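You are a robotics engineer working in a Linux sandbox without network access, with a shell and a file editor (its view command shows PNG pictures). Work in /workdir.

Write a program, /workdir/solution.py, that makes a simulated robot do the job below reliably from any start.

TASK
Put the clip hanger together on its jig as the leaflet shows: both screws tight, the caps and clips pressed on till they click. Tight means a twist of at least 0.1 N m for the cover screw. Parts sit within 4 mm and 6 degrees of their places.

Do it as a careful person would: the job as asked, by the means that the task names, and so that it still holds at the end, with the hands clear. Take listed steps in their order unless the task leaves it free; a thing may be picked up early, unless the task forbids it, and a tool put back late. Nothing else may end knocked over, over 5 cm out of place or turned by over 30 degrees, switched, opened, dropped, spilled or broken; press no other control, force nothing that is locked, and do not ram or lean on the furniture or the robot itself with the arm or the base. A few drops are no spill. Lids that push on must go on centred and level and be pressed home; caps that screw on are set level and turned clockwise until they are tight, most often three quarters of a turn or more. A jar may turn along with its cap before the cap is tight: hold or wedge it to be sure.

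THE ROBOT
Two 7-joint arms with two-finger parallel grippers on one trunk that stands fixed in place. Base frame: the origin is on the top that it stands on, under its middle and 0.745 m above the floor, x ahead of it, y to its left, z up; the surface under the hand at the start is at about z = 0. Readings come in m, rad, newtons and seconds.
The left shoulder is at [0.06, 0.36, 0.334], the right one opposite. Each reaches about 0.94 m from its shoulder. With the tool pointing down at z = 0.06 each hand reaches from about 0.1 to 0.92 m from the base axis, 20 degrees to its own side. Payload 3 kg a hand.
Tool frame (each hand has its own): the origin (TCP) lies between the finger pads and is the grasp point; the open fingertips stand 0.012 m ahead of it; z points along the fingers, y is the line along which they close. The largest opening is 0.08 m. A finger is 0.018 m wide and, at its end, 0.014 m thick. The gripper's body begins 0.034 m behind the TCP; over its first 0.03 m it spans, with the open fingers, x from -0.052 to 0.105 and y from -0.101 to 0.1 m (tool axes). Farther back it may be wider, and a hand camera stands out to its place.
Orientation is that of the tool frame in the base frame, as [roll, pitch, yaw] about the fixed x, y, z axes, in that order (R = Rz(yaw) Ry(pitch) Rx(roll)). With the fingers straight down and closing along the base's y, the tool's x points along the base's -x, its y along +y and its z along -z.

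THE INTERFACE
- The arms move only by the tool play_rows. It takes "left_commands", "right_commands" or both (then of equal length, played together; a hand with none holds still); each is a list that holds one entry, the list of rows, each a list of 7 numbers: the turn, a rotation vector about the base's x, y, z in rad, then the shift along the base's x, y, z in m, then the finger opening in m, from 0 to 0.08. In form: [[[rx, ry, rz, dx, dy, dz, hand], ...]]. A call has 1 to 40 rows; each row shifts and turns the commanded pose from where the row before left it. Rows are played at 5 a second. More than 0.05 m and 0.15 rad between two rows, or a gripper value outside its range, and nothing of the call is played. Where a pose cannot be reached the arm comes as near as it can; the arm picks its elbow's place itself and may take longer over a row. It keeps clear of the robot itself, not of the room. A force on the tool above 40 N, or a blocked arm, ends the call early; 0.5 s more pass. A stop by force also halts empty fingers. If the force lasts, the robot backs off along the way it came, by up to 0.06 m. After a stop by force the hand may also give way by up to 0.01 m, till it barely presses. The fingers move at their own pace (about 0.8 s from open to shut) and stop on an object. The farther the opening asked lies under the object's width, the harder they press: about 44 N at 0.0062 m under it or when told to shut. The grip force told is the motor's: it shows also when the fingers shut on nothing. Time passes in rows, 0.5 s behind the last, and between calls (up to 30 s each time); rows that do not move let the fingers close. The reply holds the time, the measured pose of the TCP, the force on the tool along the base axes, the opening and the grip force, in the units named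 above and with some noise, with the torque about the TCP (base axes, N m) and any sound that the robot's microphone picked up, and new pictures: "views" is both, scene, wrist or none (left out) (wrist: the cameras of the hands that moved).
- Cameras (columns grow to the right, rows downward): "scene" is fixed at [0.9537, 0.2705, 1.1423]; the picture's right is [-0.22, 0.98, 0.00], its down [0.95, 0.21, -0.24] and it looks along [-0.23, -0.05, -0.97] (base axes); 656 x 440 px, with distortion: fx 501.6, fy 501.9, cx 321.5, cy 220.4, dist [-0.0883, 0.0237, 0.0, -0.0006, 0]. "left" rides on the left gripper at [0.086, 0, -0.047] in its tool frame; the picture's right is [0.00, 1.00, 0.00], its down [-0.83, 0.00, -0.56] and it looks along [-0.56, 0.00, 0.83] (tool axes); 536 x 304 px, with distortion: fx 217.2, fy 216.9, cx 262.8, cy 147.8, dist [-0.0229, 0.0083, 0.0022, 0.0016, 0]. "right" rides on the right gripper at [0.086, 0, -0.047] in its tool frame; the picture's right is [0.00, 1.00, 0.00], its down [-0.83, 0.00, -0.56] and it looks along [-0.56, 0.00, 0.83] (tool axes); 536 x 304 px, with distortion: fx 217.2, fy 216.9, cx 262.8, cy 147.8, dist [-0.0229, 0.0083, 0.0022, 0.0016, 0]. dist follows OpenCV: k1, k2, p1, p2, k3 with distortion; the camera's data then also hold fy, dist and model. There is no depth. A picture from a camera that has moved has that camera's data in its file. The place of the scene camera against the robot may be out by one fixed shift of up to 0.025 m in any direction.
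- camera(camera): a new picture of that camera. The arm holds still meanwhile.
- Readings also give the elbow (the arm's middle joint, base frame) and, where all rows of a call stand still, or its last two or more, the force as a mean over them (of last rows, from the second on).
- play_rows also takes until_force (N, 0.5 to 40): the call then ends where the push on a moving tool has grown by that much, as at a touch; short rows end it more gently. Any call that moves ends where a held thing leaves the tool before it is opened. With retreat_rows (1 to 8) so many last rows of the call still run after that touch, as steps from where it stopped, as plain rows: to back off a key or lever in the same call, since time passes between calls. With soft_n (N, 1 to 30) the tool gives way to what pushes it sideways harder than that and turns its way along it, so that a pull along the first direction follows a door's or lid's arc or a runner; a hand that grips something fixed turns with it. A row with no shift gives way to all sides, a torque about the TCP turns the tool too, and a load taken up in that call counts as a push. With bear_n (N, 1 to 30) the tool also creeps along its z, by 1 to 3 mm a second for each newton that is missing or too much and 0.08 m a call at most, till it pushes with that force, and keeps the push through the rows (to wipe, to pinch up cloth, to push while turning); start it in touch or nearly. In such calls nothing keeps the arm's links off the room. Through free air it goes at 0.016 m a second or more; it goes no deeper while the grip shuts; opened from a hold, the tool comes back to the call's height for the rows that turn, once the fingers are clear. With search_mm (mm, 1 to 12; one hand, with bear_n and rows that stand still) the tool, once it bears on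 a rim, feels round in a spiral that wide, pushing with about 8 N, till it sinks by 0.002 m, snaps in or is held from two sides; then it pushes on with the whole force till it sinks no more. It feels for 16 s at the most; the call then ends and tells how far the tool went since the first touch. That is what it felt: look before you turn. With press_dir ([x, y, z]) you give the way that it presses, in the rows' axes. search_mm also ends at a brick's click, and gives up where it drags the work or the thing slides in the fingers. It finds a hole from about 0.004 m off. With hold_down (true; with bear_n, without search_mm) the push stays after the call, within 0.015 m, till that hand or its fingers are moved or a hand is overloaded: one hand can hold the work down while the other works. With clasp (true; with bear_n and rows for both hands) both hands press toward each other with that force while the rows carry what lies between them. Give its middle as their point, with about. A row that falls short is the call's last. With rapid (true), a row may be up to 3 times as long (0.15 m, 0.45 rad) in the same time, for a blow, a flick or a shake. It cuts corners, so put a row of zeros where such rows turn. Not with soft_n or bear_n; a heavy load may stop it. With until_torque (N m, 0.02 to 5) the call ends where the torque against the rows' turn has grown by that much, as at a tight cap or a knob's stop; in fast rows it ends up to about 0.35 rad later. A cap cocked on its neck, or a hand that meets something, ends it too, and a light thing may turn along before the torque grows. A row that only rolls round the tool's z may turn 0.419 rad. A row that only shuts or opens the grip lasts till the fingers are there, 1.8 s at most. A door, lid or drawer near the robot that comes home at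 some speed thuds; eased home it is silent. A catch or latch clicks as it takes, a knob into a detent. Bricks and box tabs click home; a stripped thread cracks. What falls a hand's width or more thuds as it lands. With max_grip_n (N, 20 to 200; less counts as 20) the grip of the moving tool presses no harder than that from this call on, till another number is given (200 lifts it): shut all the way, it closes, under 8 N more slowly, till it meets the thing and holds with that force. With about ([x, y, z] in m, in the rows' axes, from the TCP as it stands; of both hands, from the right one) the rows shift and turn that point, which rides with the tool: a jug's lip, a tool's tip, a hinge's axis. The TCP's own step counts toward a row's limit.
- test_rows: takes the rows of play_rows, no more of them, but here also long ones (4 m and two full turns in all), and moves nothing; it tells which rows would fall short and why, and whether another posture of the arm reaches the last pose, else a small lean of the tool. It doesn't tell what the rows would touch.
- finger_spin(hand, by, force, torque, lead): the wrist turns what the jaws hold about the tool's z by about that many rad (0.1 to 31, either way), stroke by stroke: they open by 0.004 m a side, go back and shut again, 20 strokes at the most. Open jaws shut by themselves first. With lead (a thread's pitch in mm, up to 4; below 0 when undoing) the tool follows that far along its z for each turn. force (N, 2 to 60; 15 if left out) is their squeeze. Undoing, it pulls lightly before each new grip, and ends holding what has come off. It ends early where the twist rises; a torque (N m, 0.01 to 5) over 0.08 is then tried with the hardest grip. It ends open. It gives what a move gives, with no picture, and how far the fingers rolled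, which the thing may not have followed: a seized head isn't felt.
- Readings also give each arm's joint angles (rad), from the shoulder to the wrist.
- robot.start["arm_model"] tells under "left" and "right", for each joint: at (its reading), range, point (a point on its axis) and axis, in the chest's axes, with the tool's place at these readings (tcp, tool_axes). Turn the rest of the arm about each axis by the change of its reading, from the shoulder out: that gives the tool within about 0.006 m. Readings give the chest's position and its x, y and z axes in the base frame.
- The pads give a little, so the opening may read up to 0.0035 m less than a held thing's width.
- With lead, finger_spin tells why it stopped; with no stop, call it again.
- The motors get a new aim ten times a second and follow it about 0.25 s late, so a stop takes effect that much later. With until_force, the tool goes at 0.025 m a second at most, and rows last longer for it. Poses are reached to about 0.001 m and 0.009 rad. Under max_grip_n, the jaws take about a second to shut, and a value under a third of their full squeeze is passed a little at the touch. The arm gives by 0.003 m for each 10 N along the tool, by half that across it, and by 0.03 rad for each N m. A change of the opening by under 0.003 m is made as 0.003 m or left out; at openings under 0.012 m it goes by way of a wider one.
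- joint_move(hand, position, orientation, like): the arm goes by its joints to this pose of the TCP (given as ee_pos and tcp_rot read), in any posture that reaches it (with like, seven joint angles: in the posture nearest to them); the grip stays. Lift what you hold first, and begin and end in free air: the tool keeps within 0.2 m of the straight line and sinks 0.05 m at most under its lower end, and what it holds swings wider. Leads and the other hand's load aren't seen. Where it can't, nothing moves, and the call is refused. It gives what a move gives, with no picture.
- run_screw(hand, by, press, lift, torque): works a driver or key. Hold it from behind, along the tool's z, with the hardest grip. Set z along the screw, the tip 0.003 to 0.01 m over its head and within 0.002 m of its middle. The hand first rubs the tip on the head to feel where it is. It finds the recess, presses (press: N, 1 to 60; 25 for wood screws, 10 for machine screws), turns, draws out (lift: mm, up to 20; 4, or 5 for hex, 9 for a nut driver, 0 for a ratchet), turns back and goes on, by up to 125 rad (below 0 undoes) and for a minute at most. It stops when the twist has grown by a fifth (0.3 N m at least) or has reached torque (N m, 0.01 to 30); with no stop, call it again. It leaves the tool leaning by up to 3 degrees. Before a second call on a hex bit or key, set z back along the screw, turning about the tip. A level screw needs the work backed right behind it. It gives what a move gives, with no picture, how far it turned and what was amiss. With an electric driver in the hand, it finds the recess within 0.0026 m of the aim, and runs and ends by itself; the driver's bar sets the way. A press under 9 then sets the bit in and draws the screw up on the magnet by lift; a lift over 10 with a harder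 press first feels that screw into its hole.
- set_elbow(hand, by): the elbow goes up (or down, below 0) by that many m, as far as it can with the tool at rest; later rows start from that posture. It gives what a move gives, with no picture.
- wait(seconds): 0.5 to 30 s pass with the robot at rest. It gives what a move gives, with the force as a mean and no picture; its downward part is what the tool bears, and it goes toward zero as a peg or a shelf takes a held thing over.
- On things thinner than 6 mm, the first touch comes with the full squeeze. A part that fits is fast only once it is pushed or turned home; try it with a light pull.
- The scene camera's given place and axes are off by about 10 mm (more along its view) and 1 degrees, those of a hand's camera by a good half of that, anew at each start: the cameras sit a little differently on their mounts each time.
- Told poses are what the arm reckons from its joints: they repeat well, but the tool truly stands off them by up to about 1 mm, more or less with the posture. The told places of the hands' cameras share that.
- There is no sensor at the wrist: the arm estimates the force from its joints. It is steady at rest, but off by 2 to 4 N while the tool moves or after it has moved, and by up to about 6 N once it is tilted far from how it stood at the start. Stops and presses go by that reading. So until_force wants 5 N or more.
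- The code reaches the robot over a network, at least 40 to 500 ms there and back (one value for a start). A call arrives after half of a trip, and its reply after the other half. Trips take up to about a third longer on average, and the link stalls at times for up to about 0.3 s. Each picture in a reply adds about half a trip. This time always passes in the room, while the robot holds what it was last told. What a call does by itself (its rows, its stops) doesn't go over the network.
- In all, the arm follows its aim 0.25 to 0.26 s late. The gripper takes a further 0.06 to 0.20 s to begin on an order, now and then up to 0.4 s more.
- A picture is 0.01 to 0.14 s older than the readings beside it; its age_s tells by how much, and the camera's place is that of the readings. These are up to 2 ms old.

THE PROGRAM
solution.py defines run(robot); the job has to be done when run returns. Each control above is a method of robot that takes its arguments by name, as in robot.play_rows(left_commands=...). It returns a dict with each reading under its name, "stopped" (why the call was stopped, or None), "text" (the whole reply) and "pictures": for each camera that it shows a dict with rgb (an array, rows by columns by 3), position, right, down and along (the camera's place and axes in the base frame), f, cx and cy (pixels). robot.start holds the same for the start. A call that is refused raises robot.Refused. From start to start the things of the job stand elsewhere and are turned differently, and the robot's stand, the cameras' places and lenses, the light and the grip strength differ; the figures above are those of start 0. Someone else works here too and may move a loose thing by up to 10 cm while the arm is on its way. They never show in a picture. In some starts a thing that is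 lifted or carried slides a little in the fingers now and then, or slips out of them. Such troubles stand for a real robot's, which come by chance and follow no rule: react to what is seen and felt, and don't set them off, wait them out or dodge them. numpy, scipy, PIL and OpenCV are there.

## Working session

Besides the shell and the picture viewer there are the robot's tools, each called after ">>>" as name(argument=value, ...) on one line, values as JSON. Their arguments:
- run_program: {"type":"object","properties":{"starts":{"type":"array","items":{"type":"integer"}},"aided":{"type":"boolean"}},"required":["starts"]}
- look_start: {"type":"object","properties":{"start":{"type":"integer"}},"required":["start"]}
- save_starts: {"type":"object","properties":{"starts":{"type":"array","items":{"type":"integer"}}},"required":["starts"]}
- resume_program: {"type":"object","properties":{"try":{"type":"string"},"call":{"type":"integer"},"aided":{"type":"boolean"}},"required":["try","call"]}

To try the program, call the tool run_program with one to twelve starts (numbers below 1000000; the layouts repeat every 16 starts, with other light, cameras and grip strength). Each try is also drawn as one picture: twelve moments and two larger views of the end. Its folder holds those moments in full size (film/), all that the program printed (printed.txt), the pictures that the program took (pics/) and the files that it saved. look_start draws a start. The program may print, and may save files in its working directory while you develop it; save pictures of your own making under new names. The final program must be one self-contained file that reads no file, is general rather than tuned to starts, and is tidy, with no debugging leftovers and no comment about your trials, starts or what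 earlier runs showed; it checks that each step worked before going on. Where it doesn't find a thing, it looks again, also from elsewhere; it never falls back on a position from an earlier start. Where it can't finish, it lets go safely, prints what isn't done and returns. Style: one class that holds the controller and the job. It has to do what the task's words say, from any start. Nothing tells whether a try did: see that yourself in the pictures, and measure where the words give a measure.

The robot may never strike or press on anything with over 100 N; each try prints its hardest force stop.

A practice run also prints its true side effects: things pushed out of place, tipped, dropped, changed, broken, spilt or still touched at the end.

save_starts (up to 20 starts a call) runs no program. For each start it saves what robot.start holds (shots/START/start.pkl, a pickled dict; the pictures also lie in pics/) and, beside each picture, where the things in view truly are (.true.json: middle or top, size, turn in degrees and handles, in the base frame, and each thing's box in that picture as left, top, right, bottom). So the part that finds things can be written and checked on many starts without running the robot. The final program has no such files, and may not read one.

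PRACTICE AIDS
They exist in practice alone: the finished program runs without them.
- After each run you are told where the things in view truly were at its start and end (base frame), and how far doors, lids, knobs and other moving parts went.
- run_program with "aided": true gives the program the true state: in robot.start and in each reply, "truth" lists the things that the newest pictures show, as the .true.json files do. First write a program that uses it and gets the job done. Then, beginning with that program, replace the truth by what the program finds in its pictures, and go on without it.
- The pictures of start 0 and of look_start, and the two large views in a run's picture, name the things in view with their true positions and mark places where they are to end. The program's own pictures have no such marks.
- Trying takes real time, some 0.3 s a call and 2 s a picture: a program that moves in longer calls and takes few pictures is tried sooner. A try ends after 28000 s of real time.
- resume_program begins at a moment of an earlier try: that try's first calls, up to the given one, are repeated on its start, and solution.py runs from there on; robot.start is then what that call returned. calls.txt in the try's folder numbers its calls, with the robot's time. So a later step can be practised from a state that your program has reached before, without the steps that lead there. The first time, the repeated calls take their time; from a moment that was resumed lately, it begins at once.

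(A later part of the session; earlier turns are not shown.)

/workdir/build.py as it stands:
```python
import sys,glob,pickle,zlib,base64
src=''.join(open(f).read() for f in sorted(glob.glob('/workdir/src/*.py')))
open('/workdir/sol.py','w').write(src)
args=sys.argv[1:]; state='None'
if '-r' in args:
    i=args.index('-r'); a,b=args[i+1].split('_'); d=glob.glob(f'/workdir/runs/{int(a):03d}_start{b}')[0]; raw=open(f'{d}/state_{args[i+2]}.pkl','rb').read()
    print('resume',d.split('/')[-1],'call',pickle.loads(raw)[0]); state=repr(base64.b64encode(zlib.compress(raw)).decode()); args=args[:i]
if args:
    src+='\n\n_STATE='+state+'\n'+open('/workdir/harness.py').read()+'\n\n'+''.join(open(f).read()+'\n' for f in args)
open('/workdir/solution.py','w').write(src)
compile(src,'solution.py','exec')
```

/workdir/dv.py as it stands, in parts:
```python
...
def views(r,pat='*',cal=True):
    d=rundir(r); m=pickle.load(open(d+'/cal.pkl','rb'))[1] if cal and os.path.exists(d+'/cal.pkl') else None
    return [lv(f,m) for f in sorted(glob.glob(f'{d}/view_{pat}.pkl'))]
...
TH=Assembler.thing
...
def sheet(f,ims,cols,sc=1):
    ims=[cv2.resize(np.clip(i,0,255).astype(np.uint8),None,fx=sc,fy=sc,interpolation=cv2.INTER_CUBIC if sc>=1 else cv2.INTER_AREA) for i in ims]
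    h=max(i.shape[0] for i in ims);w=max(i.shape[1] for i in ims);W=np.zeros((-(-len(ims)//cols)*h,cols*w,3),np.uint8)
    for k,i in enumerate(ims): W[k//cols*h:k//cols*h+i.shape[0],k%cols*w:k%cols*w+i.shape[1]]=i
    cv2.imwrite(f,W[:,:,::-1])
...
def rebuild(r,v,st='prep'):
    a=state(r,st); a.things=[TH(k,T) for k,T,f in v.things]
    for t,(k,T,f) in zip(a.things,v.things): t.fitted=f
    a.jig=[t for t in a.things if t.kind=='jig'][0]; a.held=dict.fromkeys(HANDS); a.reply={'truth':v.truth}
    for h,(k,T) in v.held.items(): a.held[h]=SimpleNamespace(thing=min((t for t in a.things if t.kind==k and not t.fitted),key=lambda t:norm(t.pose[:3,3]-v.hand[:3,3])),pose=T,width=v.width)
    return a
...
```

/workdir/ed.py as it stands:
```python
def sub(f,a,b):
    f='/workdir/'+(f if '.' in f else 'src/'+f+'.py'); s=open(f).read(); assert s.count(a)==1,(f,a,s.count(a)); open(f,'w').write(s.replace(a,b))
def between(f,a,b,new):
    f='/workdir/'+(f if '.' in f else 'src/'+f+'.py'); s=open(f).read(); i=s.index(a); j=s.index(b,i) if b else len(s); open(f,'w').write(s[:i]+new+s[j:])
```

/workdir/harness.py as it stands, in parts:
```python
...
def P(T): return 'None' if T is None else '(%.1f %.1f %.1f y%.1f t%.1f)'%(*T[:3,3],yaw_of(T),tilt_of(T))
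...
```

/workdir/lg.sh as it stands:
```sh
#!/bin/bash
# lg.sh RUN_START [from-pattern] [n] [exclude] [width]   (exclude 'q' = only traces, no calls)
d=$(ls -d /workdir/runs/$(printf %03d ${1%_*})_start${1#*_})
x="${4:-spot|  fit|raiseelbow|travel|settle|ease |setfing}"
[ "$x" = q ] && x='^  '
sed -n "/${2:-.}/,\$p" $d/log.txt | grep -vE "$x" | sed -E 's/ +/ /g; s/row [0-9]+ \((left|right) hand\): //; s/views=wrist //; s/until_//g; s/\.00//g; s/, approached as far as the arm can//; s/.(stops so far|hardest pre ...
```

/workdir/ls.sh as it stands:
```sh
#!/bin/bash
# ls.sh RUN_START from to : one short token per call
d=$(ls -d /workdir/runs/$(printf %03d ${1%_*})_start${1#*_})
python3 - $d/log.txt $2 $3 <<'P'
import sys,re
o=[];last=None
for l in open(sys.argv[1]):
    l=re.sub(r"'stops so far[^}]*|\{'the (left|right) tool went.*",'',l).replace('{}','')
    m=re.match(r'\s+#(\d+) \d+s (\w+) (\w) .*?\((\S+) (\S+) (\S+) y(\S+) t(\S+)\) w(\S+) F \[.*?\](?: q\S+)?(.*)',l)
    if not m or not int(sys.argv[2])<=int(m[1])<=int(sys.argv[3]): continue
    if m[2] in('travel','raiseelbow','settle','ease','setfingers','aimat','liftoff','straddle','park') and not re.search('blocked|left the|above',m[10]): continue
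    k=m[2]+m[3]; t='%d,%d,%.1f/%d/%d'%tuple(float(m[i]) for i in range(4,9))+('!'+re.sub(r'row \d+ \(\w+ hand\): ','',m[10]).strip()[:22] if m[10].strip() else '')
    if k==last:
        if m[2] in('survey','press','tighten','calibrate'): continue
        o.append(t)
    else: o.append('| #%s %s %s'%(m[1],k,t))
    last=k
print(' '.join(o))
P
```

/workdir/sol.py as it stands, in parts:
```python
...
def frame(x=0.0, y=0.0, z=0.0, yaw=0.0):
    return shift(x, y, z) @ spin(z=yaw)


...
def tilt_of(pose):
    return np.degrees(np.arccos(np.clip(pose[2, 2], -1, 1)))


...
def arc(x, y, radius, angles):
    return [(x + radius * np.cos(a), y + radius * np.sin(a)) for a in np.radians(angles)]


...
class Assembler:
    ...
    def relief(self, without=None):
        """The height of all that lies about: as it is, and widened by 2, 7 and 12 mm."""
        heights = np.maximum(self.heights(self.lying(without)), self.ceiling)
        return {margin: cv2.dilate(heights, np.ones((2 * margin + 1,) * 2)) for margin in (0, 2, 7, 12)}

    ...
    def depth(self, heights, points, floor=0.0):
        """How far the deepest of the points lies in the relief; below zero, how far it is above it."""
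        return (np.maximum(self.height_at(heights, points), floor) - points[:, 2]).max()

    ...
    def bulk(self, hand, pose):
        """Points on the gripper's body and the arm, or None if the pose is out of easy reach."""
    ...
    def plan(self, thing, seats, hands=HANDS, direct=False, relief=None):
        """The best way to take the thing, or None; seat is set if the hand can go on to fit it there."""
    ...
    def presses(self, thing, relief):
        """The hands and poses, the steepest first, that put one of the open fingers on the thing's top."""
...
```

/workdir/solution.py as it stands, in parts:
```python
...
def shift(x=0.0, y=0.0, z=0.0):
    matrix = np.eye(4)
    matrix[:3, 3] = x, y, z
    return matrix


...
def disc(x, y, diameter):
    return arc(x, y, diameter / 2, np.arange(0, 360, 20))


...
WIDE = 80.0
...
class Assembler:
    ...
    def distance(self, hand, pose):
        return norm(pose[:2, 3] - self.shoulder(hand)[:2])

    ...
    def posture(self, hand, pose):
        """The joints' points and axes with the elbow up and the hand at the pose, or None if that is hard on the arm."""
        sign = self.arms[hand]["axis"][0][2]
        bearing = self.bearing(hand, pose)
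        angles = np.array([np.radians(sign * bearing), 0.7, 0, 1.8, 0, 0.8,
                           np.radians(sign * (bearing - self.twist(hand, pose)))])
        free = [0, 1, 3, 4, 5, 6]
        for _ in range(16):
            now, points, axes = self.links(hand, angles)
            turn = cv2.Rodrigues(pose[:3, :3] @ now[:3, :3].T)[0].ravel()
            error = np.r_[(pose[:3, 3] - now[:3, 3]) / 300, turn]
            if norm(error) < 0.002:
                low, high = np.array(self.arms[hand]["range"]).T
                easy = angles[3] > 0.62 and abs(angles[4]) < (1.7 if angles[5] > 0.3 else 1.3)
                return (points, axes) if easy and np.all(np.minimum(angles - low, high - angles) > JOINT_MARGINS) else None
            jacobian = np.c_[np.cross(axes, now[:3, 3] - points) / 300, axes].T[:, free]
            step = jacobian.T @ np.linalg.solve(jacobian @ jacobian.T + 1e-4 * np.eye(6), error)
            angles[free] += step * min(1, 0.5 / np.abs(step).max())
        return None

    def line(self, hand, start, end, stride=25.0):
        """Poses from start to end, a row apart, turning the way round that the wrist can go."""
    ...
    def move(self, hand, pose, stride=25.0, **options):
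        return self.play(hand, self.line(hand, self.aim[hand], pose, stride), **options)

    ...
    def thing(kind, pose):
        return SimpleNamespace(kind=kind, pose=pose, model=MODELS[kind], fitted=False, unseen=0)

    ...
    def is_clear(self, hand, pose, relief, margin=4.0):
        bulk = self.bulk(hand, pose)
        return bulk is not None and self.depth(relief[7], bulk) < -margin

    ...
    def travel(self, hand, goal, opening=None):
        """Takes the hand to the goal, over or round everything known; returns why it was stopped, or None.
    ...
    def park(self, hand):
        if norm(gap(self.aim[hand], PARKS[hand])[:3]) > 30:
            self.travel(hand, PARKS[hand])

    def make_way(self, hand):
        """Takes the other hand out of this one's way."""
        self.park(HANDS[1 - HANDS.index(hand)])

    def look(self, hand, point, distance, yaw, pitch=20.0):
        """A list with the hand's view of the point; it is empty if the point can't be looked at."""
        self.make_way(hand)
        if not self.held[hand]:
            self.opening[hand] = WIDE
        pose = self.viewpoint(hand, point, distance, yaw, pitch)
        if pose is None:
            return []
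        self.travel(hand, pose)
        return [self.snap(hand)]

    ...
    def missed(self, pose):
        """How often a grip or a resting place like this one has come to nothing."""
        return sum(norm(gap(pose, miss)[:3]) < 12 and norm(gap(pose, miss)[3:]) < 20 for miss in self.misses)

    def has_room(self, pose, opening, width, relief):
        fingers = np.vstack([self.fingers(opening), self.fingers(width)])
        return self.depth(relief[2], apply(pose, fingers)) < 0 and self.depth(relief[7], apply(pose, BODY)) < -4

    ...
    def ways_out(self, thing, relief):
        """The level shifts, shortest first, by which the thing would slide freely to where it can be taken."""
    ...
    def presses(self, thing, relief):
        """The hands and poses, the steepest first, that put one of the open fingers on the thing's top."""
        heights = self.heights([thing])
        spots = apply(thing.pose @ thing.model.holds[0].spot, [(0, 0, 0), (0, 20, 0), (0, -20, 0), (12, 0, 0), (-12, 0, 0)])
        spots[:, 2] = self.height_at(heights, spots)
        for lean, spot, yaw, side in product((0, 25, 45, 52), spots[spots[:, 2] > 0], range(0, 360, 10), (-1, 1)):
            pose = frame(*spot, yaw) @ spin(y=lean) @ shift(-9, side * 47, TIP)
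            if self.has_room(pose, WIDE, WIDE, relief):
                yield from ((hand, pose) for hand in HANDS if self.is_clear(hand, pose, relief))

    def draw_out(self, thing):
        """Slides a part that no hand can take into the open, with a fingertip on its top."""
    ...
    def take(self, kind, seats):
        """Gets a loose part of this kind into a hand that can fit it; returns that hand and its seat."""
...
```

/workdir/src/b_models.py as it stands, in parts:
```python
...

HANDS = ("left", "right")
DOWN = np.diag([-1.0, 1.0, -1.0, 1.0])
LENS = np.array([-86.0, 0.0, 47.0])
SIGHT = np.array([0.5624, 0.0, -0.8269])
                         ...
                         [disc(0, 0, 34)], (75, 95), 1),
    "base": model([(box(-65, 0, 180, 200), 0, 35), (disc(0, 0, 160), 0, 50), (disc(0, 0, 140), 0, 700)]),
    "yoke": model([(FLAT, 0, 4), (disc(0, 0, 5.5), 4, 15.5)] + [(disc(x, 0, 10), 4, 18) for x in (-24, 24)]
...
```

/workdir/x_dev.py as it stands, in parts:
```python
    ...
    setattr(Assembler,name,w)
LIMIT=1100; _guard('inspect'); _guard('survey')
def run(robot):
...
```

>>> resume_program(try="047_start249", call=519, aided=true)

```text
start 249: the program ran to its end; ended at 2134 s after 450 calls; force stops 0; side effects: none; picture: runs/048_start249/film.png
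truly, at the start (base frame, m): pinned yoke middle [0.461, -0.384, 0.02], turned 164.0 degrees; brass hook middle [0.294, -0.452, 0.01], turned -35.0 degrees; left hanger arm middle [0.437, -0.232, 0.017], turned 153.0 degrees; right hanger arm middle [0.475, 0.269, 0.017], turned 11.0 degrees; yoke cover middle [0.312, -0.34, 0.021], turned 164.0 degrees; cranked trouser bar middle [0.413, 0.386, 0.008], turned 179.0 degrees; cover screw middle [0.567, -0.337, 0.004], turned -158.0 degrees; domed cap middle [0.54, 0.103, 0.008], turned 58.0 degrees; trouser clip middle [0.47, 0.557, 0.007], turned 165.0 degrees; domed cap middle [0.279, 0.542, 0.008], turned 73.0 degrees; trouser clip middle [0.167, 0.211, 0.007], turned -133.0 degrees; fittings board middle [0.38, -0.401, 0.009], turned 74.0 degrees; leaflet middle [0.194, -0.058, 0.133], turned 90.0 degrees
truly, at the end (base frame, m): pinned yoke middle [0.415, 0.02, 0.024], turned 90.0 degrees; brass hook middle [0.37, 0.02, 0.023], turned 90.0 degrees; left hanger arm middle [0.443, -0.077, 0.033], turned 90.0 degrees; right hanger arm middle [0.443, 0.116, 0.033], turned 90.0 degrees; yoke cover middle [0.415, 0.019, 0.032], turned -90.0 degrees; cranked trouser bar middle [0.486, 0.019, 0.038], turned 90.0 degrees; domed cap middle [0.474, 0.186, 0.05], turned 29.0 degrees; trouser clip middle [0.512, 0.104, 0.039], turned 90.0 degrees; domed cap middle [0.474, -0.147, 0.05], turned -18.0 degrees; trouser clip middle [0.167, 0.211, 0.007], turned -133.0 degrees; fittings board middle [0.38, -0.401, 0.009], turned 74.0 degrees; stubby screwdriver middle [0.209, 0.469, 0.052], turned -61.0 degrees; screwdriver stand middle [0.208, 0.471, 0.019], turned 123.0 degrees
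Stopped: the clip could not be taken. Not done: left clip.
['clip1 712/1562'] 969 calls 878s real
```

```bash
cd /workdir && ./lg.sh 48_249 "STEP clip2" 30 q 200; ./ls.sh 48_249 712 790 | cut -c1-1500
```

```text
STEP clip2
seek [v102] clip [166.6 209. 7. ] 60 clip(159.6 216.1 0.0 y45.0 t0.0) True -> (157.7 216.7 0.0 y50.0 t0.0) 
measure clip(159.6 216.1 0.0 y45.0 t0.0) (157.7 216.7 0.0 y50.0 t0.0) [v102] -> [1 (158.1 216.7 0.0 y46.7 t0.0)] err [-1.6 -1.2 0. ] yaw 179.7 tilt 0
measure clip(159.6 216.1 0.0 y45.0 t0.0) (159.6 216.1 0.0 y45.0 t0.0) [v102] -> [1 (158.2 216.7 0.0 y46.7 t0.0)] err [-1.6 -1.2 0. ] yaw 179.7 tilt 0
inspect left clip(172.7 203.0 0.0 y-133.3 t0.0) -> [v102] 
seek [v103] clip [226.1 244.8 7. ] 60 clip(233.3 238.0 0.0 y-133.3 t0.0) True -> None 
measure clip(233.3 238.0 0.0 y-133.3 t0.0) (233.3 238.0 0.0 y-133.3 t0.0) [v103] -> [0 (233.3 238.0 0.0 y-133.3 t0.0)] err [59.1 33.8 -0. ] yaw -0.3 tilt 0
seek [v103] clip [226.1 244.8 7. ] 60 clip(233.3 238.0 0.0 y-133.3 t0.0) False -> None 
measure clip(233.3 238.0 0.0 y-133.3 t0.0) (233.3 238.0 0.0 y-133.3 t0.0) [v103] -> [0 (233.3 238.0 0.0 y-133.3 t0.0)] err [59.1 33.8 -0. ] yaw -0.3 tilt 0
inspect right clip(233.3 238.0 0.0 y-133.3 t0.0) -> [] 
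seek [v104] clip [226.1 244.8 7. ] 200 clip(233.3 238.0 0.0 y-133.3 t0.0) -> (160.2 216.9 0.0 y45.0 t0.0) 
find_again right clip(160.2 216.9 0.0 y45.0 t0.0) -> None 
seek [v105] clip [167.3 209.8 7. ] 60 clip(160.2 216.9 0.0 y45.0 t0.0) True -> (157.2 217.5 0.0 y50.0 t0.0) 
measure clip(160.2 216.9 0.0 y45.0 t0.0) (157.2 217.5 0.0 y50.0 t0.0) [v105] -> [1 (157.9 216.7 0.0 y46.2 t0.0)] err [-1.9 -1.2 0. ] yaw 179.2 tilt 0
measure clip(160.2 216.9 0.0 y45.0 t0.0) (160.2 216.9 0.0 y45.0 t0.0) [v105] -> [1 (157.9 216.7 0.0 y46.3 t0.0)] err [-1.9 -1.2 0. ] yaw 179.3 tilt 0
inspect left clip(172.3 202.8 0.0 y-133.8 t0.0) -> [v105] 
seek [v106] clip [225.7 244.8 7. ] 60 clip(232.9 237.8 0.0 y-133.8 t0.0) True -> (160.6 217.5 0.0 y50.0 t0.0) 
measure clip(232.9 237.8 0.0 y-133.8 t0.0) (160.6 217.5 0.0 y50.0 t0.0) [v106] -> [0.98 (161.1 217.9 -0.0 y47.4 t0.0)] err [ 1.5 0.2 -0. ] yaw -179.6 tilt 0
measure clip(232.9 237.8 0.0 y-133.8 t0.0) (232.9 237.8 0.0 y-133.8 t0.0) [v106] -> [0.15 (232.5 237.4 0.0 y-132.9 t0.0)] err [58.2 33.2 0. ] yaw 0.1 tilt 0
inspect right clip(175.9 204.4 -0.0 y-132.6 t0.0) -> [v106] 
seek [v107] clip [229.1 246.2 7. ] 60 clip(236.5 239.4 -0.0 y-132.6 t0.0) True -> (160.2 218.8 0.0 y50.0 t0.0) 
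measure clip(236.5 239.4 -0.0 y-132.6 t0.0) (160.2 218.8 0.0 y50.0 t0.0) [v107] -> [0.98 (161.1 218.0 -0.0 y47.2 t0.0)] err [ 1.5 0.2 -0. ] yaw -179.8 tilt 0
measure clip(236.5 239.4 -0.0 y-132.6 t0.0) (236.5 239.4 -0.0 y-132.6 t0.0) [v107] -> [0.08 (232.2 235.1 0.0 y-138.0 t0.0)] err [58.5 31.6 0. ] yaw -5.0 tilt 0
inspect right clip(175.8 204.4 -0.0 y-132.8 t0.0) -> [v107] 
seek [v108] clip [229.1 246.2 7. ] 60 clip(236.4 239.4 -0.0 y-132.8 t0.0) True -> None 
measure clip(236.4 239.4 -0.0 y-132.8 t0.0) (236.4 239.4 -0.0 y-132.8 t0.0) [v108] -> [0.20 (232.1 234.7 0.0 y-133.2 t0.0)] err [57.8 30.5 0. ] yaw -0.2 tilt 0
seek [v108] clip [229.1 246.2 7. ] 60 clip(236.4 239.4 -0.0 y-132.8 t0.0) False -> None 
measure clip(236.4 239.4 -0.0 y-132.8 t0.0) (236.4 239.4 -0.0 y-132.8 t0.0) [v108] -> [0.20 (232.1 234.7 0.0 y-133.2 t0.0)] err [57.8 30.5 0. ] yaw -0.2 tilt 0
inspect right clip(236.4 239.4 -0.0 y-132.8 t0.0) -> [] 
seek [v109] clip [229.1 246.2 7. ] 200 clip(236.4 239.4 -0.0 y-132.8 t0.0) -> (160.8 217.0 0.0 y45.0 t0.0) 
| #712 reviewl 484,61,127.7/0/20 | #719 inspectl 239,229,75.0/-165/39 | #727 drawoutl 176,283,38.8/0/45!{'left hand out of rea 174,283,37.4/0/45 235,318,37.8/0/45 234,318,52.5/0/45 | #736 inspectr 244,266,55.1/46/10 | #739 findagainr 229,247,239.6/66/17 | #751 inspectl 242,228,76.4/-164/40 | #759 drawoutl 175,282,40.5/0/44!{'left hand out of rea 175,282,39.5/0/44 235,316,39.5/0/44 234,316,54.5/0/44 | #773 inspectr 226,244,62.4/-133/20 | #784 drawoutl 175,282,38.9/0/44!{'left hand out of rea 175,282,38.9/0/44 235,317,38.9/0/44 235,317,53.4/0/44
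```

```bash
cd /workdir && grep -E "^ +#(72[3-9]|730) " runs/048_start249/log.txt | cut -c1-420; cat > t43.py <<'E'
exec(open('dv.py').read())
v=[v for v in views('48_249','10[2]*')][0]; a=rebuild('48_249',v,'clip1')
th=[t for t in a.things if t.kind=='clip' and not t.fitted][0]; th.pose=frame(173.5,203.5,0,-133.3); rel=a.relief(th)
for h,p in a.presses(th,rel): print(h,P(p),round(a.depth(rel[7],a.bulk(h,p))))
print([P(t.pose) for t in a.things if t.kind in('leaflet',)])
sheet('v/a.png',[v.raw,views('48_249','104*')[0].raw],2,1)
E
python3 t43.py
```

```text
   #723 1582s travel l   (222.0 278.4 98.1 y-57.9 t42.8) w79.9 F [-0.  2.  1.] q0.2/654  
   #724 1582s raiseelbow l set_elbow by=0.30 (221.9 278.6 98.0 y-58.0 t42.9) w79.9 F [-0.  1.  1.] q0.2/654  
   #725 1585s travel l   (212.0 305.0 37.6 y-0.2 t45.3) w79.9 F [-1.  2.  1.] q0.2/626  
   #726 1586s raiseelbow l set_elbow by=0.30 (211.7 304.9 38.0 y-0.3 t45.1) w79.9 F [-1.  2.  1.] q0.2/626  
   #727 1588s drawout l   (176.3 283.8 38.8 y-0.5 t45.1) w79.9 F [-0.  2. -0.] q0.3/631  {'left hand out of reach, approached as far as the arm can': "row 6 (row 6: the arm would meet the robot's body; short by 0.009 m and 0.0 rad)"}
   #728 1594s drawout l  until_f=8 (174.9 283.9 37.4 y-0.5 t45.1) w79.9 F [-1.  2.  0.] q0.3/631  
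   #729 1597s drawout l   (235.5 318.0 37.8 y-0.5 t45.1) w79.9 F [-2.  0.  1.] q0.1/622  
   #730 1598s drawout l   (234.9 318.0 52.5 y-0.3 t45.1) w79.9 F [-2.  1.  1.] q0.1/632  
left (153.8 271.1 28.8 y0.0 t45.0) -20
right (153.8 271.1 28.8 y0.0 t45.0) -20
left (168.4 265.7 28.8 y10.0 t45.0) -20
right (168.4 265.7 28.8 y10.0 t45.0) -20
left (155.6 271.1 28.5 y0.0 t52.0) -12
right (155.6 271.1 28.5 y0.0 t52.0) -12
left (194.3 204.0 28.5 y60.0 t52.0) -12
right (194.3 204.0 28.5 y60.0 t52.0) -9
left (170.1 266.1 28.5 y10.0 t52.0) -12
right (170.1 266.1 28.5 y10.0 t52.0) -12
left (220.0 206.7 28.5 y70.0 t52.0) -12
left (221.4 214.8 28.5 y80.0 t52.0) -12
['(288.4 -57.9 0.0 y90.0 t0.0)']
```

View /workdir/v/a.png

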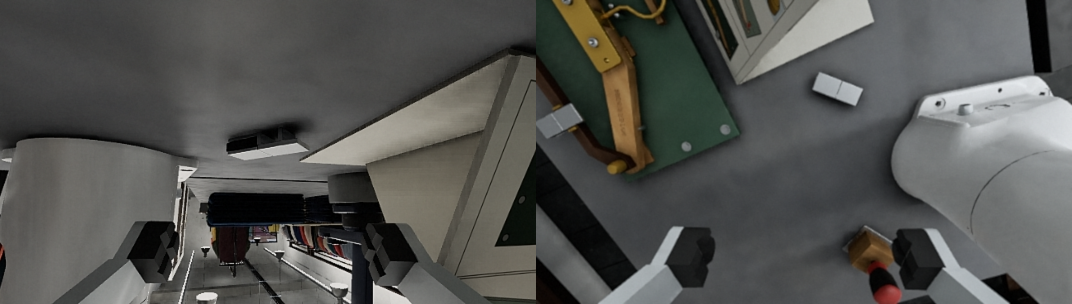

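```bash
cd /workdir && cat > e1.py <<'E'
from ed import *
between('h_pick','    def draw_out','    def take(','''    def draw_out(self, thing):
        """Slides a part that no hand can take into the open, with a fingertip on its top."""
        relief = self.relief(thing)
        presses = list(self.presses(thing, relief))
        for step, hand, pose in ((step, *press) for step in self.ways_out(thing, relief) for press in presses):
            track = self.line(hand, pose, shift(*step) @ pose, 15)
            if not self.missed(pose) and all(self.has_room(each, WIDE, WIDE, relief) and self.is_clear(hand, each, relief)
                                             for each in track):
                self.misses.append(pose)
                self.make_way(hand)
                if not (self.travel(hand, shift(z=10) @ track[-1], WIDE) or self.move(hand, shift(z=10) @ pose, 10)):
                    if "force" in str(self.move(hand, shift(z=-6) @ pose, 1.2, until_force=8)):
                        self.move(hand, shift(*step) @ self.aim[hand], 5)
                        self.move(hand, shift(z=15) @ self.aim[hand], 8)
                        thing.pose = shift(*step) @ thing.pose
                        return
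                self.move(hand, shift(z=10) @ track[-1], 10)

''')
E
python3 e1.py && python3 build.py x_dev.py -r 48_249 clip1 && sed -i 's/^LIMIT=1100/LIMIT=1100/' x_dev.py && sed -i 's/^LIMIT=1100/LIMIT=830/' solution.py
```

```text
resume 048_start249 call 712
```

>>> resume_program(try="048_start249", call=712, aided=true)

```text
start 249: the program ran to its end; ended at 1811 s after 110 calls; force stops 0; side effects: none; picture: runs/049_start249/film.png
truly, at the start (base frame, m): pinned yoke middle [0.461, -0.384, 0.02], turned 164.0 degrees; brass hook middle [0.294, -0.452, 0.01], turned -35.0 degrees; left hanger arm middle [0.437, -0.232, 0.017], turned 153.0 degrees; right hanger arm middle [0.475, 0.269, 0.017], turned 11.0 degrees; yoke cover middle [0.312, -0.34, 0.021], turned 164.0 degrees; cranked trouser bar middle [0.413, 0.386, 0.008], turned 179.0 degrees; cover screw middle [0.567, -0.337, 0.004], turned -158.0 degrees; domed cap middle [0.54, 0.103, 0.008], turned 58.0 degrees; trouser clip middle [0.47, 0.557, 0.007], turned 165.0 degrees; domed cap middle [0.279, 0.542, 0.008], turned 73.0 degrees; trouser clip middle [0.167, 0.211, 0.007], turned -133.0 degrees; fittings board middle [0.38, -0.401, 0.009], turned 74.0 degrees; leaflet middle [0.194, -0.058, 0.133], turned 90.0 degrees
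truly, at the end (base frame, m): pinned yoke middle [0.415, 0.02, 0.024], turned 90.0 degrees; brass hook middle [0.37, 0.02, 0.023], turned 90.0 degrees; left hanger arm middle [0.443, -0.077, 0.033], turned 90.0 degrees; right hanger arm middle [0.443, 0.116, 0.033], turned 90.0 degrees; yoke cover middle [0.415, 0.019, 0.032], turned -90.0 degrees; cranked trouser bar middle [0.486, 0.019, 0.038], turned 90.0 degrees; domed cap middle [0.474, 0.186, 0.05], turned 29.0 degrees; trouser clip middle [0.512, 0.104, 0.039], turned 90.0 degrees; domed cap middle [0.474, -0.147, 0.05], turned -18.0 degrees; trouser clip middle [0.168, 0.212, 0.007], turned -133.0 degrees; fittings board middle [0.38, -0.401, 0.009], turned 74.0 degrees; stubby screwdriver middle [0.209, 0.469, 0.052], turned -61.0 degrees; screwdriver stand middle [0.208, 0.471, 0.019], turned 123.0 degrees
Stopped: the clip could not be taken. Not done: left clip.
[] 822 calls 236s real
```

```bash
cd /workdir && grep -E "drawout|^inspect|travel.*reach" runs/049_start249/log.txt | sed -E 's/ +/ /g; s/hand out of reach, approached as far as the arm can//; s/row [0-9]+ //g' | cut -c1-200 | head -40
```

```text
inspect left clip(172.7 202.6 0.0 y-133.4 t0.0) -> [v102] 
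 #727 1588s drawout l (174.9 282.1 39.6 y-0.2 t45.0) w79.9 F [-0. 2. 0.] q0.3/632 {'left ': "(row 6: the arm would meet the robot's body; short by 0.008 m and 0.0 rad)"}
 #728 1589s drawout l (214.0 305.5 38.5 y-0.1 t45.0) w79.9 F [-1. 2. 2.] q0.2/627 
 #732 1595s drawout l (181.8 272.2 37.8 y9.8 t44.8) w79.9 F [-0. 3. 2.] q0.3/631 {'left ': "(row 7: the arm would meet the robot's body; short by 0.007 m and 0.0 rad)"}
 #733 1597s drawout l (227.7 299.9 38.7 y10.0 t45.2) w79.9 F [-3. 1. 1.] q0.2/625 
 #737 1604s drawout l (212.9 215.4 38.8 y60.3 t52.3) w79.9 F [0. 2. 1.] q0.2/622 {'left ': "(row 6: the arm would meet the robot's body; short by 0.005 m and 0.0 rad)"}
 #738 1606s drawout l (255.3 238.6 38.5 y59.7 t51.9) w79.9 F [0. 1. 1.] q0.2/618 
 #741 1610s drawout l (219.3 205.9 38.5 y69.7 t51.8) w79.9 F [-1. 2. 2.] q0.3/623 
 #742 1614s drawout l until_f=8 (218.8 206.0 28.3 y69.8 t51.9) w79.9 F [-2. 2. 3.] q0.3/614 (left hand): TOUCH 
 #743 1617s drawout l (278.7 240.7 28.4 y69.7 t51.9) w79.9 F [-3. 1. 0.] q0.1/609 
 #744 1618s drawout l (278.9 240.5 43.2 y69.7 t51.8) w79.9 F [-2. 1. 1.] q0.1/621 
inspect right clip(233.3 237.6 0.0 y-133.4 t0.0) -> [] 
 #753 1643s travel r (230.6 247.0 208.6 y66.4 t17.0) w79.6 F [0. 0. 1.] q1.0/519 {'right ': '(row 7: the arm would meet the other arm; short by 0.012 m and 0.0 rad)'}
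 #756 1647s travel r (230.2 247.6 208.3 y66.3 t17.1) w79.6 F [-0. 0. 0.] q0.6/545 {'right ': '(row 1: the arm would meet the other arm; short by 0.003 m and 0.0 rad)'}
 #762 1658s travel l (304.2 368.5 168.6 y-104.9 t26.4) w79.9 F [-2. 2. 2.] q-1.4/435 {'left ': '(row 1: the arm would meet the other arm; short by 0.018 m and 0.105 rad)'}
inspect left clip(175.5 205.7 -0.0 y-132.8 t0.0) -> [v105] 
 #772 1682s drawout l (181.0 268.6 37.9 y-0.0 t52.2) w79.9 F [-1. 2. 0.] q0.3/617 
 #773 1684s drawout l until_f=8 (181.1 268.5 28.2 y-0.0 t52.2) w79.9 F [-2. 2. 3.] q0.3/609 (left hand): TOUCH 
 #774 1688s drawout l (240.7 303.0 28.1 y-0.1 t52.2) w79.9 F [-2. 1. 2.] q0.1/602 
 #775 1689s drawout l (240.9 302.9 43.0 y-0.0 t52.1) w79.9 F [-2. 1. 0.] q0.1/611 
inspect right clip(177.5 205.8 -0.0 y-132.0 t0.0) -> [v106] 
 #796 1732s drawout l (229.0 229.6 37.9 y69.7 t51.9) w79.9 F [-2. 4. 0.] q0.0/622 {'left ': "(row 5: the arm would meet the robot's body; short by 0.01 m and 0.0 rad)"}
 #797 1733s drawout l (260.6 248.6 38.7 y70.2 t52.0) w79.9 F [-3. 2. -0.] q-0.0/620 
 #799 1737s drawout l (235.9 224.0 38.2 y79.9 t52.3) w79.9 F [-2. 2. 2.] q0.0/622 {'left ': "(row 6: the arm would meet the robot's body; short by 0.004 m and 0.0 rad)"}
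 #800 1739s drawout l (285.8 252.4 38.3 y80.3 t51.8) w79.9 F [-2. -0. 1.] q-0.0/619 
inspect left clip(174.7 204.1 0.0 y-132.5 t0.0) -> [v107] 
inspect left clip(174.0 203.7 0.0 y-132.6 t0.0) -> [v108] 
inspect left clip(174.0 203.7 0.0 y-132.5 t0.0) -> [v109] 
inspect left clip(172.9 203.4 0.0 y-133.1 t0.0) -> [v110] 
inspect left clip(173.6 203.6 0.0 y-133.1 t0.0) -> [v111] 
inspect left clip(173.6 203.6 0.0 y-133.1 t0.0) -> [v112] 
inspect left clip(173.7 203.6 0.0 y-133.0 t0.0) -> [v113] 
inspect left clip(173.7 203.6 0.0 y-132.9 t0.0) -> [v114] 
```

```bash
cd /workdir && cat > e1.py <<'E'
from ed import *
sub('h_pick',"self.move(hand, shift(*step) @ self.aim[hand], 5)","self.move(hand, shift(*step) @ self.aim[hand], 4, bear_n=10, press_dir=[0, 0, -1])")
sub('b_models',"(disc(0, 0, 160), 0, 50), (disc(0, 0, 140), 0, 700)","(disc(0, 0, 196), 0, 700)")
sub('e_robot','''        sign = self.arms[hand]["axis"][0][2]
        bearing''','''        if self.distance(OTHER[hand], pose) < 230:
            return None
        sign = self.arms[hand]["axis"][0][2]
        bearing''')
sub('b_models' if 'HANDS = (' in open('src/b_models.py').read() else 'a_geometry','HANDS = ("left", "right")\n','HANDS = ("left", "right")\nOTHER = {"left": "right", "right": "left"}\n')
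between('g_survey','    def make_way','    def look(','')
import re
for f in ('g_survey','h_pick','i_fit'):
    s=open(f'src/{f}.py').read(); open(f'src/{f}.py','w').write(s.replace('self.make_way(hand)','self.park(OTHER[hand])'))
E
python3 e1.py && python3 build.py x_dev.py -r 48_249 clip1 && sed -i 's/^LIMIT=1100/LIMIT=830/' solution.py; cat > t43.py <<'E'
exec(open('dv.py').read())
v=[v for v in views('48_249','10[2]*')][0]; a=rebuild('48_249',v,'clip1')
th=[t for t in a.things if t.kind=='clip' and not t.fitted][0]
for p in (frame(173.5,203.5,0,-133.3),frame(172,202,0,-133),frame(176,206,0,-132)):
    th.pose=p; rel=a.relief(th)
    print([(h,P(p),round(a.depth(rel[7],a.bulk(h,p)))) for h,p in a.presses(th,rel)])
print([s.round() for s in islice(a.ways_out(th,rel),4)])
E
time python3 t43.py
```

```text
resume 048_start249 call 712
[]
[]
[]
[array([113.,  65.,   0.]), array([139.,  80.,   0.])]
real	0m2.636s
user	0m2.670s
sys	0m0.124s
```

```bash
cd /workdir && cat > e1.py <<'E'
from ed import *
sub('b_models',"(disc(0, 0, 196), 0, 700)","(disc(0, 0, 160), 0, 50), (disc(0, 0, 140), 0, 700)")
between('h_pick','    def draw_out','    def take(','''    def drag(self, hand, pose, step):
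        """Presses a fingertip down at the pose and draws it along; returns whether it got there."""
        clear = shift(*step) @ shift(z=10) @ pose
        self.park(OTHER[hand])
        touched = (not self.travel(hand, clear, WIDE) and not self.move(hand, shift(z=10) @ pose, 10)
                   and "force" in str(self.move(hand, shift(z=-6) @ pose, 1.2, until_force=8)))
        if touched:
            self.move(hand, shift(*step) @ self.aim[hand], 4, bear_n=10, press_dir=[0, 0, -1])
        self.move(hand, shift(z=5) @ clear, 8)
        return touched

    def draw_out(self, thing):
        """Slides a part that no hand can take into the open, with a fingertip on its top."""
        relief = self.relief(thing)
        presses = list(self.presses(thing, relief))
        for step, hand, pose in ((step, *press) for step in self.ways_out(thing, relief) for press in presses):
            if not self.missed(pose) and all(self.has_room(each, WIDE, WIDE, relief) and self.is_clear(hand, each, relief)
                                             for each in self.line(hand, pose, shift(*step) @ pose, 15)):
                if self.drag(hand, pose, step):
                    thing.pose = shift(*step) @ thing.pose
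                    return
                self.misses.append(pose)

''')
E
python3 e1.py && python3 build.py x_dev.py -r 48_249 clip1 && sed -i 's/^LIMIT=1100/LIMIT=830/' solution.py; time python3 t43.py
```

```text
resume 048_start249 call 712
[('left', '(153.8 271.1 28.8 y0.0 t45.0)', -20), ('left', '(168.4 265.7 28.8 y10.0 t45.0)', -20), ('left', '(155.6 271.1 28.5 y0.0 t52.0)', -12), ('left', '(194.3 204.0 28.5 y60.0 t52.0)', -12), ('left', '(170.1 266.1 28.5 y10.0 t52.0)', -12), ('left', '(220.0 206.7 28.5 y70.0 t52.0)', -12), ('left', '(221.4 214.8 28.5 y80.0 t52.0)', -12)]
[('left', '(152.2 269.5 28.8 y0.0 t45.0)', -20), ('left', '(154.0 269.5 28.5 y0.0 t52.0)', -12), ('left', '(192.7 202.4 28.5 y60.0 t52.0)', -12), ('left', '(168.6 264.6 28.5 y10.0 t52.0)', -12), ('left', '(218.4 205.2 28.5 y70.0 t52.0)', -12)]
[('left', '(155.8 273.1 28.8 y0.0 t45.0)', -20), ('left', '(214.1 200.3 28.5 y70.0 t52.0)', -12), ('left', '(157.6 273.1 28.5 y0.0 t52.0)', -12), ('left', '(196.4 206.0 28.5 y60.0 t52.0)', -12), ('left', '(199.2 213.7 28.5 y70.0 t52.0)', -12)]
[array([113.,  65.,   0.]), array([139.,  80.,   0.])]
real	0m3.058s
user	0m3.182s
sys	0m0.080s
```

>>> resume_program(try="048_start249", call=712, aided=true)

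```text
start 249: the program ran to its end; ended at 1820 s after 121 calls; force stops 6, the hardest at 49 N; side effects: none; picture: runs/050_start249/film.png
truly, at the start (base frame, m): pinned yoke middle [0.461, -0.384, 0.02], turned 164.0 degrees; brass hook middle [0.294, -0.452, 0.01], turned -35.0 degrees; left hanger arm middle [0.437, -0.232, 0.017], turned 153.0 degrees; right hanger arm middle [0.475, 0.269, 0.017], turned 11.0 degrees; yoke cover middle [0.312, -0.34, 0.021], turned 164.0 degrees; cranked trouser bar middle [0.413, 0.386, 0.008], turned 179.0 degrees; cover screw middle [0.567, -0.337, 0.004], turned -158.0 degrees; domed cap middle [0.54, 0.103, 0.008], turned 58.0 degrees; trouser clip middle [0.47, 0.557, 0.007], turned 165.0 degrees; domed cap middle [0.279, 0.542, 0.008], turned 73.0 degrees; trouser clip middle [0.167, 0.211, 0.007], turned -133.0 degrees; fittings board middle [0.38, -0.401, 0.009], turned 74.0 degrees; leaflet middle [0.194, -0.058, 0.133], turned 90.0 degrees
truly, at the end (base frame, m): pinned yoke middle [0.415, 0.02, 0.024], turned 90.0 degrees; brass hook middle [0.37, 0.02, 0.023], turned 90.0 degrees; left hanger arm middle [0.443, -0.077, 0.033], turned 90.0 degrees; right hanger arm middle [0.443, 0.116, 0.033], turned 90.0 degrees; yoke cover middle [0.415, 0.019, 0.032], turned -90.0 degrees; cranked trouser bar middle [0.486, 0.019, 0.038], turned 90.0 degrees; cover screw middle [0.415, 0.044, 0.031], turned -148.0 degrees; domed cap middle [0.474, 0.186, 0.05], turned 29.0 degrees; trouser clip middle [0.512, 0.104, 0.039], turned 90.0 degrees; domed cap middle [0.474, -0.147, 0.05], turned -18.0 degrees; trouser clip middle [0.175, 0.208, 0.007], turned -130.0 degrees; fittings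 board middle [0.38, -0.401, 0.009], turned 74.0 degrees; stubby screwdriver middle [0.209, 0.469, 0.052], turned -61.0 degrees; screwdriver stand middle [0.208, 0.471, 0.019], turned 123.0 degrees
Stopped: call limit. Not done: left clip.
[] 833 calls 217s real
```

```bash
cd /workdir && grep -E " drag |^inspect|travel.*reach|limit" runs/050_start249/log.txt | sed -E 's/ +/ /g; s/hand out of reach, approached as far as the arm can//; s/row [0-9]+ //g' | cut -c1-330 | head -24
```

```text
inspect left clip(171.9 202.6 0.0 y-133.3 t0.0) -> [v102] 
 #724 1587s drag l (181.6 274.3 38.6 y9.4 t45.0) w79.9 F [-1. 2. 2.] q0.2/631 {'left ': "(row 13: the arm would meet the robot's body; short by 0.008 m and 0.0 rad)"}
 #725 1590s drag l (279.3 329.9 42.6 y10.2 t45.0) w79.9 F [-1. 2. 2.] q0.0/618 
 #727 1595s drag l (176.6 282.9 37.3 y0.2 t51.9) w79.9 F [-0. 2. 2.] q0.1/619 {'left ': "(row 12: the arm would meet the robot's body; short by 0.007 m and 0.0 rad)"}
 #728 1599s drag l (266.0 335.1 43.2 y0.1 t52.3) w79.9 F [-3. 1. 1.] q-0.0/606 
 #730 1606s drag l (211.7 213.9 38.2 y59.7 t52.0) w79.9 F [1. 2. 1.] q0.2/622 {'left ': "(row 12: the arm would meet the robot's body; short by 0.003 m and 0.0 rad)"}
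 #731 1609s drag l (305.4 269.1 43.6 y60.1 t52.1) w79.9 F [-2. 1. 1.] q0.0/612 
 #733 1614s drag l (219.0 207.1 38.3 y70.1 t52.1) w79.9 F [-2. 2. 0.] q0.2/622 
 #734 1618s drag l until_f=8 (219.8 207.5 28.0 y70.2 t52.1) w79.9 F [-2. 2. 2.] q0.2/614 (left hand): TOUCH 
 #735 1622s drag l bear_n=10 press_d=[0 0 -1] (266.0 237.4 14.9 y67.4 t53.3) w76.3 F [-4. 2. 2.] q0.1/597 (left hand): the force on the tool passed its limit at 40 N (the readings are from after the stop) 
 #736 1624s drag l (268.4 241.2 17.8 y66.0 t53.7) w77.8 F [-4. 2. 1.] q0.1/597 (left hand): the force on the tool passed its limit at 49 N (the readings are from after the stop) 
inspect right clip(284.4 267.6 0.0 y-133.3 t0.0) -> [] 
inspect left clip(175.2 202.2 0.0 y-133.3 t0.0) -> [v105] 
 #770 1694s drag l (222.7 205.5 38.2 y69.7 t52.0) w79.9 F [-2. 2. 2.] q-0.2/621 
 #771 1696s drag l until_f=8 (222.8 205.8 28.4 y69.8 t52.1) w79.9 F [-3. 1. 2.] q-0.2/614 (left hand): TOUCH 
 #772 1701s drag l bear_n=10 press_d=[0 0 -1] (264.7 232.5 14.8 y67.0 t53.1) w74.9 F [-3. 1. 0.] q-0.3/594 (left hand): the force on the tool passed its limit at 48 N (the readings are from after the stop) 
 #773 1702s drag l (268.1 237.9 17.6 y65.8 t53.7) w75.2 F [-2. 3. 0.] q-0.3/595 (left hand): the force on the tool passed its limit at 44 N (the readings are from after the stop) 
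inspect right clip(287.8 267.2 0.0 y-133.3 t0.0) -> [] 
inspect left clip(177.7 201.2 0.0 y-132.3 t0.0) -> [v108] 
 #813 1779s drag l (222.3 204.3 38.1 y70.2 t51.9) w79.9 F [-1. 2. 2.] q-0.1/623 
 #814 1782s drag l until_f=8 (222.3 203.3 28.5 y70.3 t51.9) w79.9 F [-1. 2. 3.] q-0.1/615 (left hand): TOUCH 
 #815 1786s drag l bear_n=10 press_d=[0 0 -1] (263.8 228.0 18.6 y66.1 t53.0) w76.7 F [-2. 2. 2.] q-0.2/598 (left hand): the force on the tool passed its limit at 45 N (the readings are from after the stop) 
 #816 1787s drag l (265.4 230.4 20.7 y64.9 t54.3) w75.6 F [0. 2. 0.] q-0.2/598 (left hand): the force on the tool passed its limit at 49 N (the readings are from after the stop) 
inspect left clip(290.3 266.2 0.0 y-132.3 t0.0) -> [] 
```

```bash
cd /workdir && cat > e1.py <<'E'
from ed import *
sub('h_pick',"(12, 0, 0), (-12, 0, 0)])","(6, 0, 0), (-6, 0, 0)])")
sub('h_pick',"""            self.move(hand, shift(*step) @ self.aim[hand], 4, bear_n=10, press_dir=[0, 0, -1])
""","""            self.move(hand, shift(z=-4) @ self.aim[hand], 1)
            self.move(hand, shift(*step) @ self.aim[hand], 3)
""")
sub('h_pick',"range(0, 360, 10), (-1, 1)):","range(0, 360, 5), (-1, 1)):")
E
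python3 e1.py && python3 build.py x_dev.py -r 48_249 clip1 && sed -i 's/^LIMIT=1100/LIMIT=800/' solution.py; time python3 t43.py | sed 's/left//g; s/[ ]*t5/ t5/g'
```

```text
resume 048_start249 call 712
[('', '(153.8 271.1 28.8 y0.0 t45.0)', -20), ('', '(212.6 202.0 28.5 y75.0 t52.0)', -12), ('', '(155.6 271.1 28.5 y0.0 t52.0)', -12), ('', '(194.3 204.0 28.5 y60.0 t52.0)', -12), ('', '(195.9 207.8 28.5 y65.0 t52.0)', -12), ('', '(162.0 261.1 28.5 y15.0 t52.0)', -12), ('', '(215.8 202.3 28.5 y70.0 t52.0)', -12), ('', '(216.7 206.3 28.5 y75.0 t52.0)', -12)]
[('', '(152.2 269.5 28.8 y0.0 t45.0)', -20), ('', '(211.1 200.4 28.5 y75.0 t52.0)', -12), ('', '(154.0 269.5 28.5 y0.0 t52.0)', -12), ('', '(192.7 202.4 28.5 y60.0 t52.0)', -12), ('', '(194.3 206.1 28.5 y65.0 t52.0)', -12), ('', '(214.3 200.8 28.5 y70.0 t52.0)', -12), ('', '(215.2 204.8 28.5 y75.0 t52.0)', -12)]
[('', '(155.8 273.1 28.8 y0.0 t45.0)', -20), ('', '(162.5 263.1 28.8 y15.0 t45.0)', -20), ('', '(214.1 200.3 28.5 y70.0 t52.0)', -12), ('', '(215.0 204.3 28.5 y75.0 t52.0)', -12), ('', '(157.6 273.1 28.5 y0.0 t52.0)', -12), ('', '(196.4 206.0 28.5 y60.0 t52.0)', -12), ('', '(198.0 209.8 28.5 y65.0 t52.0)', -12), ('', '(199.2 213.7 28.5 y70.0 t52.0)', -12), ('', '(211.0 199.8 28.5 y75.0 t52.0)', -12), ('', '(168.3 264.1 28.5 y10.0 t52.0)', -12), ('', '(164.2 263.6 28.5 y15.0 t52.0)', -12), ('', '(216.8 200.8 28.5 y65.0 t52.0)', -12), ('', '(218.1 204.8 28.5 y70.0 t52.0)', -12), ('', '(219.0 208.8 28.5 y75.0 t52.0)', -12)]
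[array([113.,  65.,   0.]), array([139.,  80.,   0.])]
real	0m4.348s
user	0m4.425s
sys	0m0.100s
```

>>> resume_program(try="048_start249", call=712, aided=true)

```text
start 249: the program ran to its end; ended at 1717 s after 72 calls; force stops 0; side effects: none; picture: runs/051_start249/film.png
truly, at the start (base frame, m): pinned yoke middle [0.461, -0.384, 0.02], turned 164.0 degrees; brass hook middle [0.294, -0.452, 0.01], turned -35.0 degrees; left hanger arm middle [0.437, -0.232, 0.017], turned 153.0 degrees; right hanger arm middle [0.475, 0.269, 0.017], turned 11.0 degrees; yoke cover middle [0.312, -0.34, 0.021], turned 164.0 degrees; cranked trouser bar middle [0.413, 0.386, 0.008], turned 179.0 degrees; cover screw middle [0.567, -0.337, 0.004], turned -158.0 degrees; domed cap middle [0.54, 0.103, 0.008], turned 58.0 degrees; trouser clip middle [0.47, 0.557, 0.007], turned 165.0 degrees; domed cap middle [0.279, 0.542, 0.008], turned 73.0 degrees; trouser clip middle [0.167, 0.211, 0.007], turned -133.0 degrees; fittings board middle [0.38, -0.401, 0.009], turned 74.0 degrees; leaflet middle [0.194, -0.058, 0.133], turned 90.0 degrees
truly, at the end (base frame, m): pinned yoke middle [0.415, 0.02, 0.024], turned 90.0 degrees; brass hook middle [0.37, 0.02, 0.023], turned 90.0 degrees; left hanger arm middle [0.443, -0.077, 0.033], turned 90.0 degrees; right hanger arm middle [0.443, 0.116, 0.033], turned 90.0 degrees; yoke cover middle [0.415, 0.019, 0.032], turned -90.0 degrees; cranked trouser bar middle [0.486, 0.019, 0.038], turned 90.0 degrees; domed cap middle [0.474, 0.186, 0.05], turned 29.0 degrees; trouser clip middle [0.512, 0.104, 0.039], turned 90.0 degrees; domed cap middle [0.474, -0.147, 0.05], turned -18.0 degrees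; trouser clip middle [0.167, 0.211, 0.007], turned -133.0 degrees; fittings board middle [0.38, -0.401, 0.009], turned 74.0 degrees; stubby screwdriver middle [0.209, 0.469, 0.052], turned -61.0 degrees; screwdriver stand middle [0.208, 0.471, 0.019], turned 123.0 degrees
Stopped: the clip could not be taken. Not done: left clip.
[] 784 calls 160s real
```

```bash
cd /workdir && grep -E " drag |^inspect|travel.*reach|limit" runs/051_start249/log.txt | sed -E 's/ +/ /g; s/hand out of reach, approached as far as the arm can//; s/row [0-9]+ //g' | cut -c1-130 | head -14; cat > t43.py <<'E'
exec(open('dv.py').read())
v=[v for v in views('48_249','10[2]*')][0]; a=rebuild('48_249',v,'clip1')
th=[t for t in a.things if t.kind=='clip' and not t.fitted][0]
th.pose=frame(172,202.6,0,-133.3); rel=a.relief(th)
ps=list(a.presses(th,rel)); ws=list(a.ways_out(th,rel))
for h,p in ps:
    print(P(p),[''.join('r' if not a.has_room(e,WIDE,WIDE,rel) else 'c' if not a.is_clear(h,e,rel) else '.' for e in a.line(h,p,shift(*s)@p,15)) for s in ws])
for d in (20,30,40,50,60):
  print(d,[(L,(lambda p:p and (p.hand,round(tilt_of(p.hold.pose))))(a.plan(TH('clip',shift(*arc(0,0,L,[d])[0])@th.pose),[],relief=rel))) for L in (30,45,60,80,100)])
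E
python3 t43.py
```

```text
inspect left clip(172.7 203.0 0.0 y-133.3 t0.0) -> [v102] 
 #725 1588s drag l (175.1 282.6 38.1 y-0.4 t44.9) w79.9 F [-1. 2. 0.] q0.2/632 {'left ': "(row 12: the arm would meet the robot's 
 #726 1592s drag l (266.2 336.6 43.6 y-0.4 t45.0) w79.9 F [-2. 0. 3.] q0.0/621 
 #729 1600s drag l (222.4 207.6 38.6 y75.0 t52.2) w79.9 F [-0. 2. -0.] q0.2/624 {'left ': "(row 14: the arm would meet the robot's
 #730 1604s drag l (324.7 266.1 43.5 y75.1 t52.2) w79.9 F [-1. 1. 1.] q0.0/613 
 #732 1609s drag l (211.9 214.1 38.1 y59.9 t52.1) w79.9 F [-0. 2. 1.] q0.2/622 {'left ': "(row 13: the arm would meet the robot's 
 #733 1612s drag l (305.9 268.6 43.6 y59.9 t52.1) w79.9 F [-2. 1. 2.] q0.0/613 
inspect left clip(172.6 202.7 0.0 y-133.4 t0.0) -> [v103] 
inspect left clip(172.7 202.8 0.0 y-133.2 t0.0) -> [v104] 
inspect left clip(172.7 202.8 0.0 y-133.2 t0.0) -> [v105] 
inspect left clip(172.7 202.7 0.0 y-133.4 t0.0) -> [v106] 
inspect left clip(172.7 202.7 0.0 y-133.4 t0.0) -> [v107] 
inspect left clip(172.7 202.7 0.0 y-133.4 t0.0) -> [v108] 
inspect left clip(172.7 202.7 0.0 y-133.4 t0.0) -> [v109] 
(211.1 201.1 28.5 y75.0 t52.0) ['.........', '...........']
(154.1 270.2 28.5 y0.0 t52.0) ['.........', '...........']
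(192.8 203.1 28.5 y60.0 t52.0) ['.........', '...........']
(194.4 206.9 28.5 y65.0 t52.0) ['.........', '...........']
(214.3 201.4 28.5 y70.0 t52.0) ['.........', '...........']
(215.2 205.4 28.5 y75.0 t52.0) ['.........', '...........']
20 [(30, None), (45, None), (60, None), (80, None), (100, ('right', 20))]
30 [(30, None), (45, None), (60, None), (80, None), (100, None)]
40 [(30, None), (45, None), (60, None), (80, None), (100, None)]
50 [(30, None), (45, None), (60, None), (80, None), (100, None)]
60 [(30, None), (45, None), (60, None), (80, None), (100, None)]
```

```bash
cd /workdir && cat > e1.py <<'E'
from ed import *
between('h_pick','    def draw_out','    def take(','''    def draw_out(self, thing):
        """Slides a part that no hand can take into the open, with a fingertip on its top."""
        relief = self.relief(thing)
        steps = list(islice(self.ways_out(thing, relief), 6))
        for hand, pose in islice(self.presses(thing, relief), 12):
            step = next((step for step in steps
                         if all(self.has_room(each, WIDE, WIDE, relief) and self.is_clear(hand, each, relief)
                                for each in self.line(hand, pose, shift(*step) @ pose, 15))), None)
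            if step is not None and self.drag(hand, pose, step):
                thing.pose = shift(*step) @ thing.pose
                return

''')
E
python3 e1.py && python3 build.py x_dev.py -r 48_249 clip1 && sed -i 's/^LIMIT=1100/LIMIT=790/' solution.py
```

```text
resume 048_start249 call 712
```

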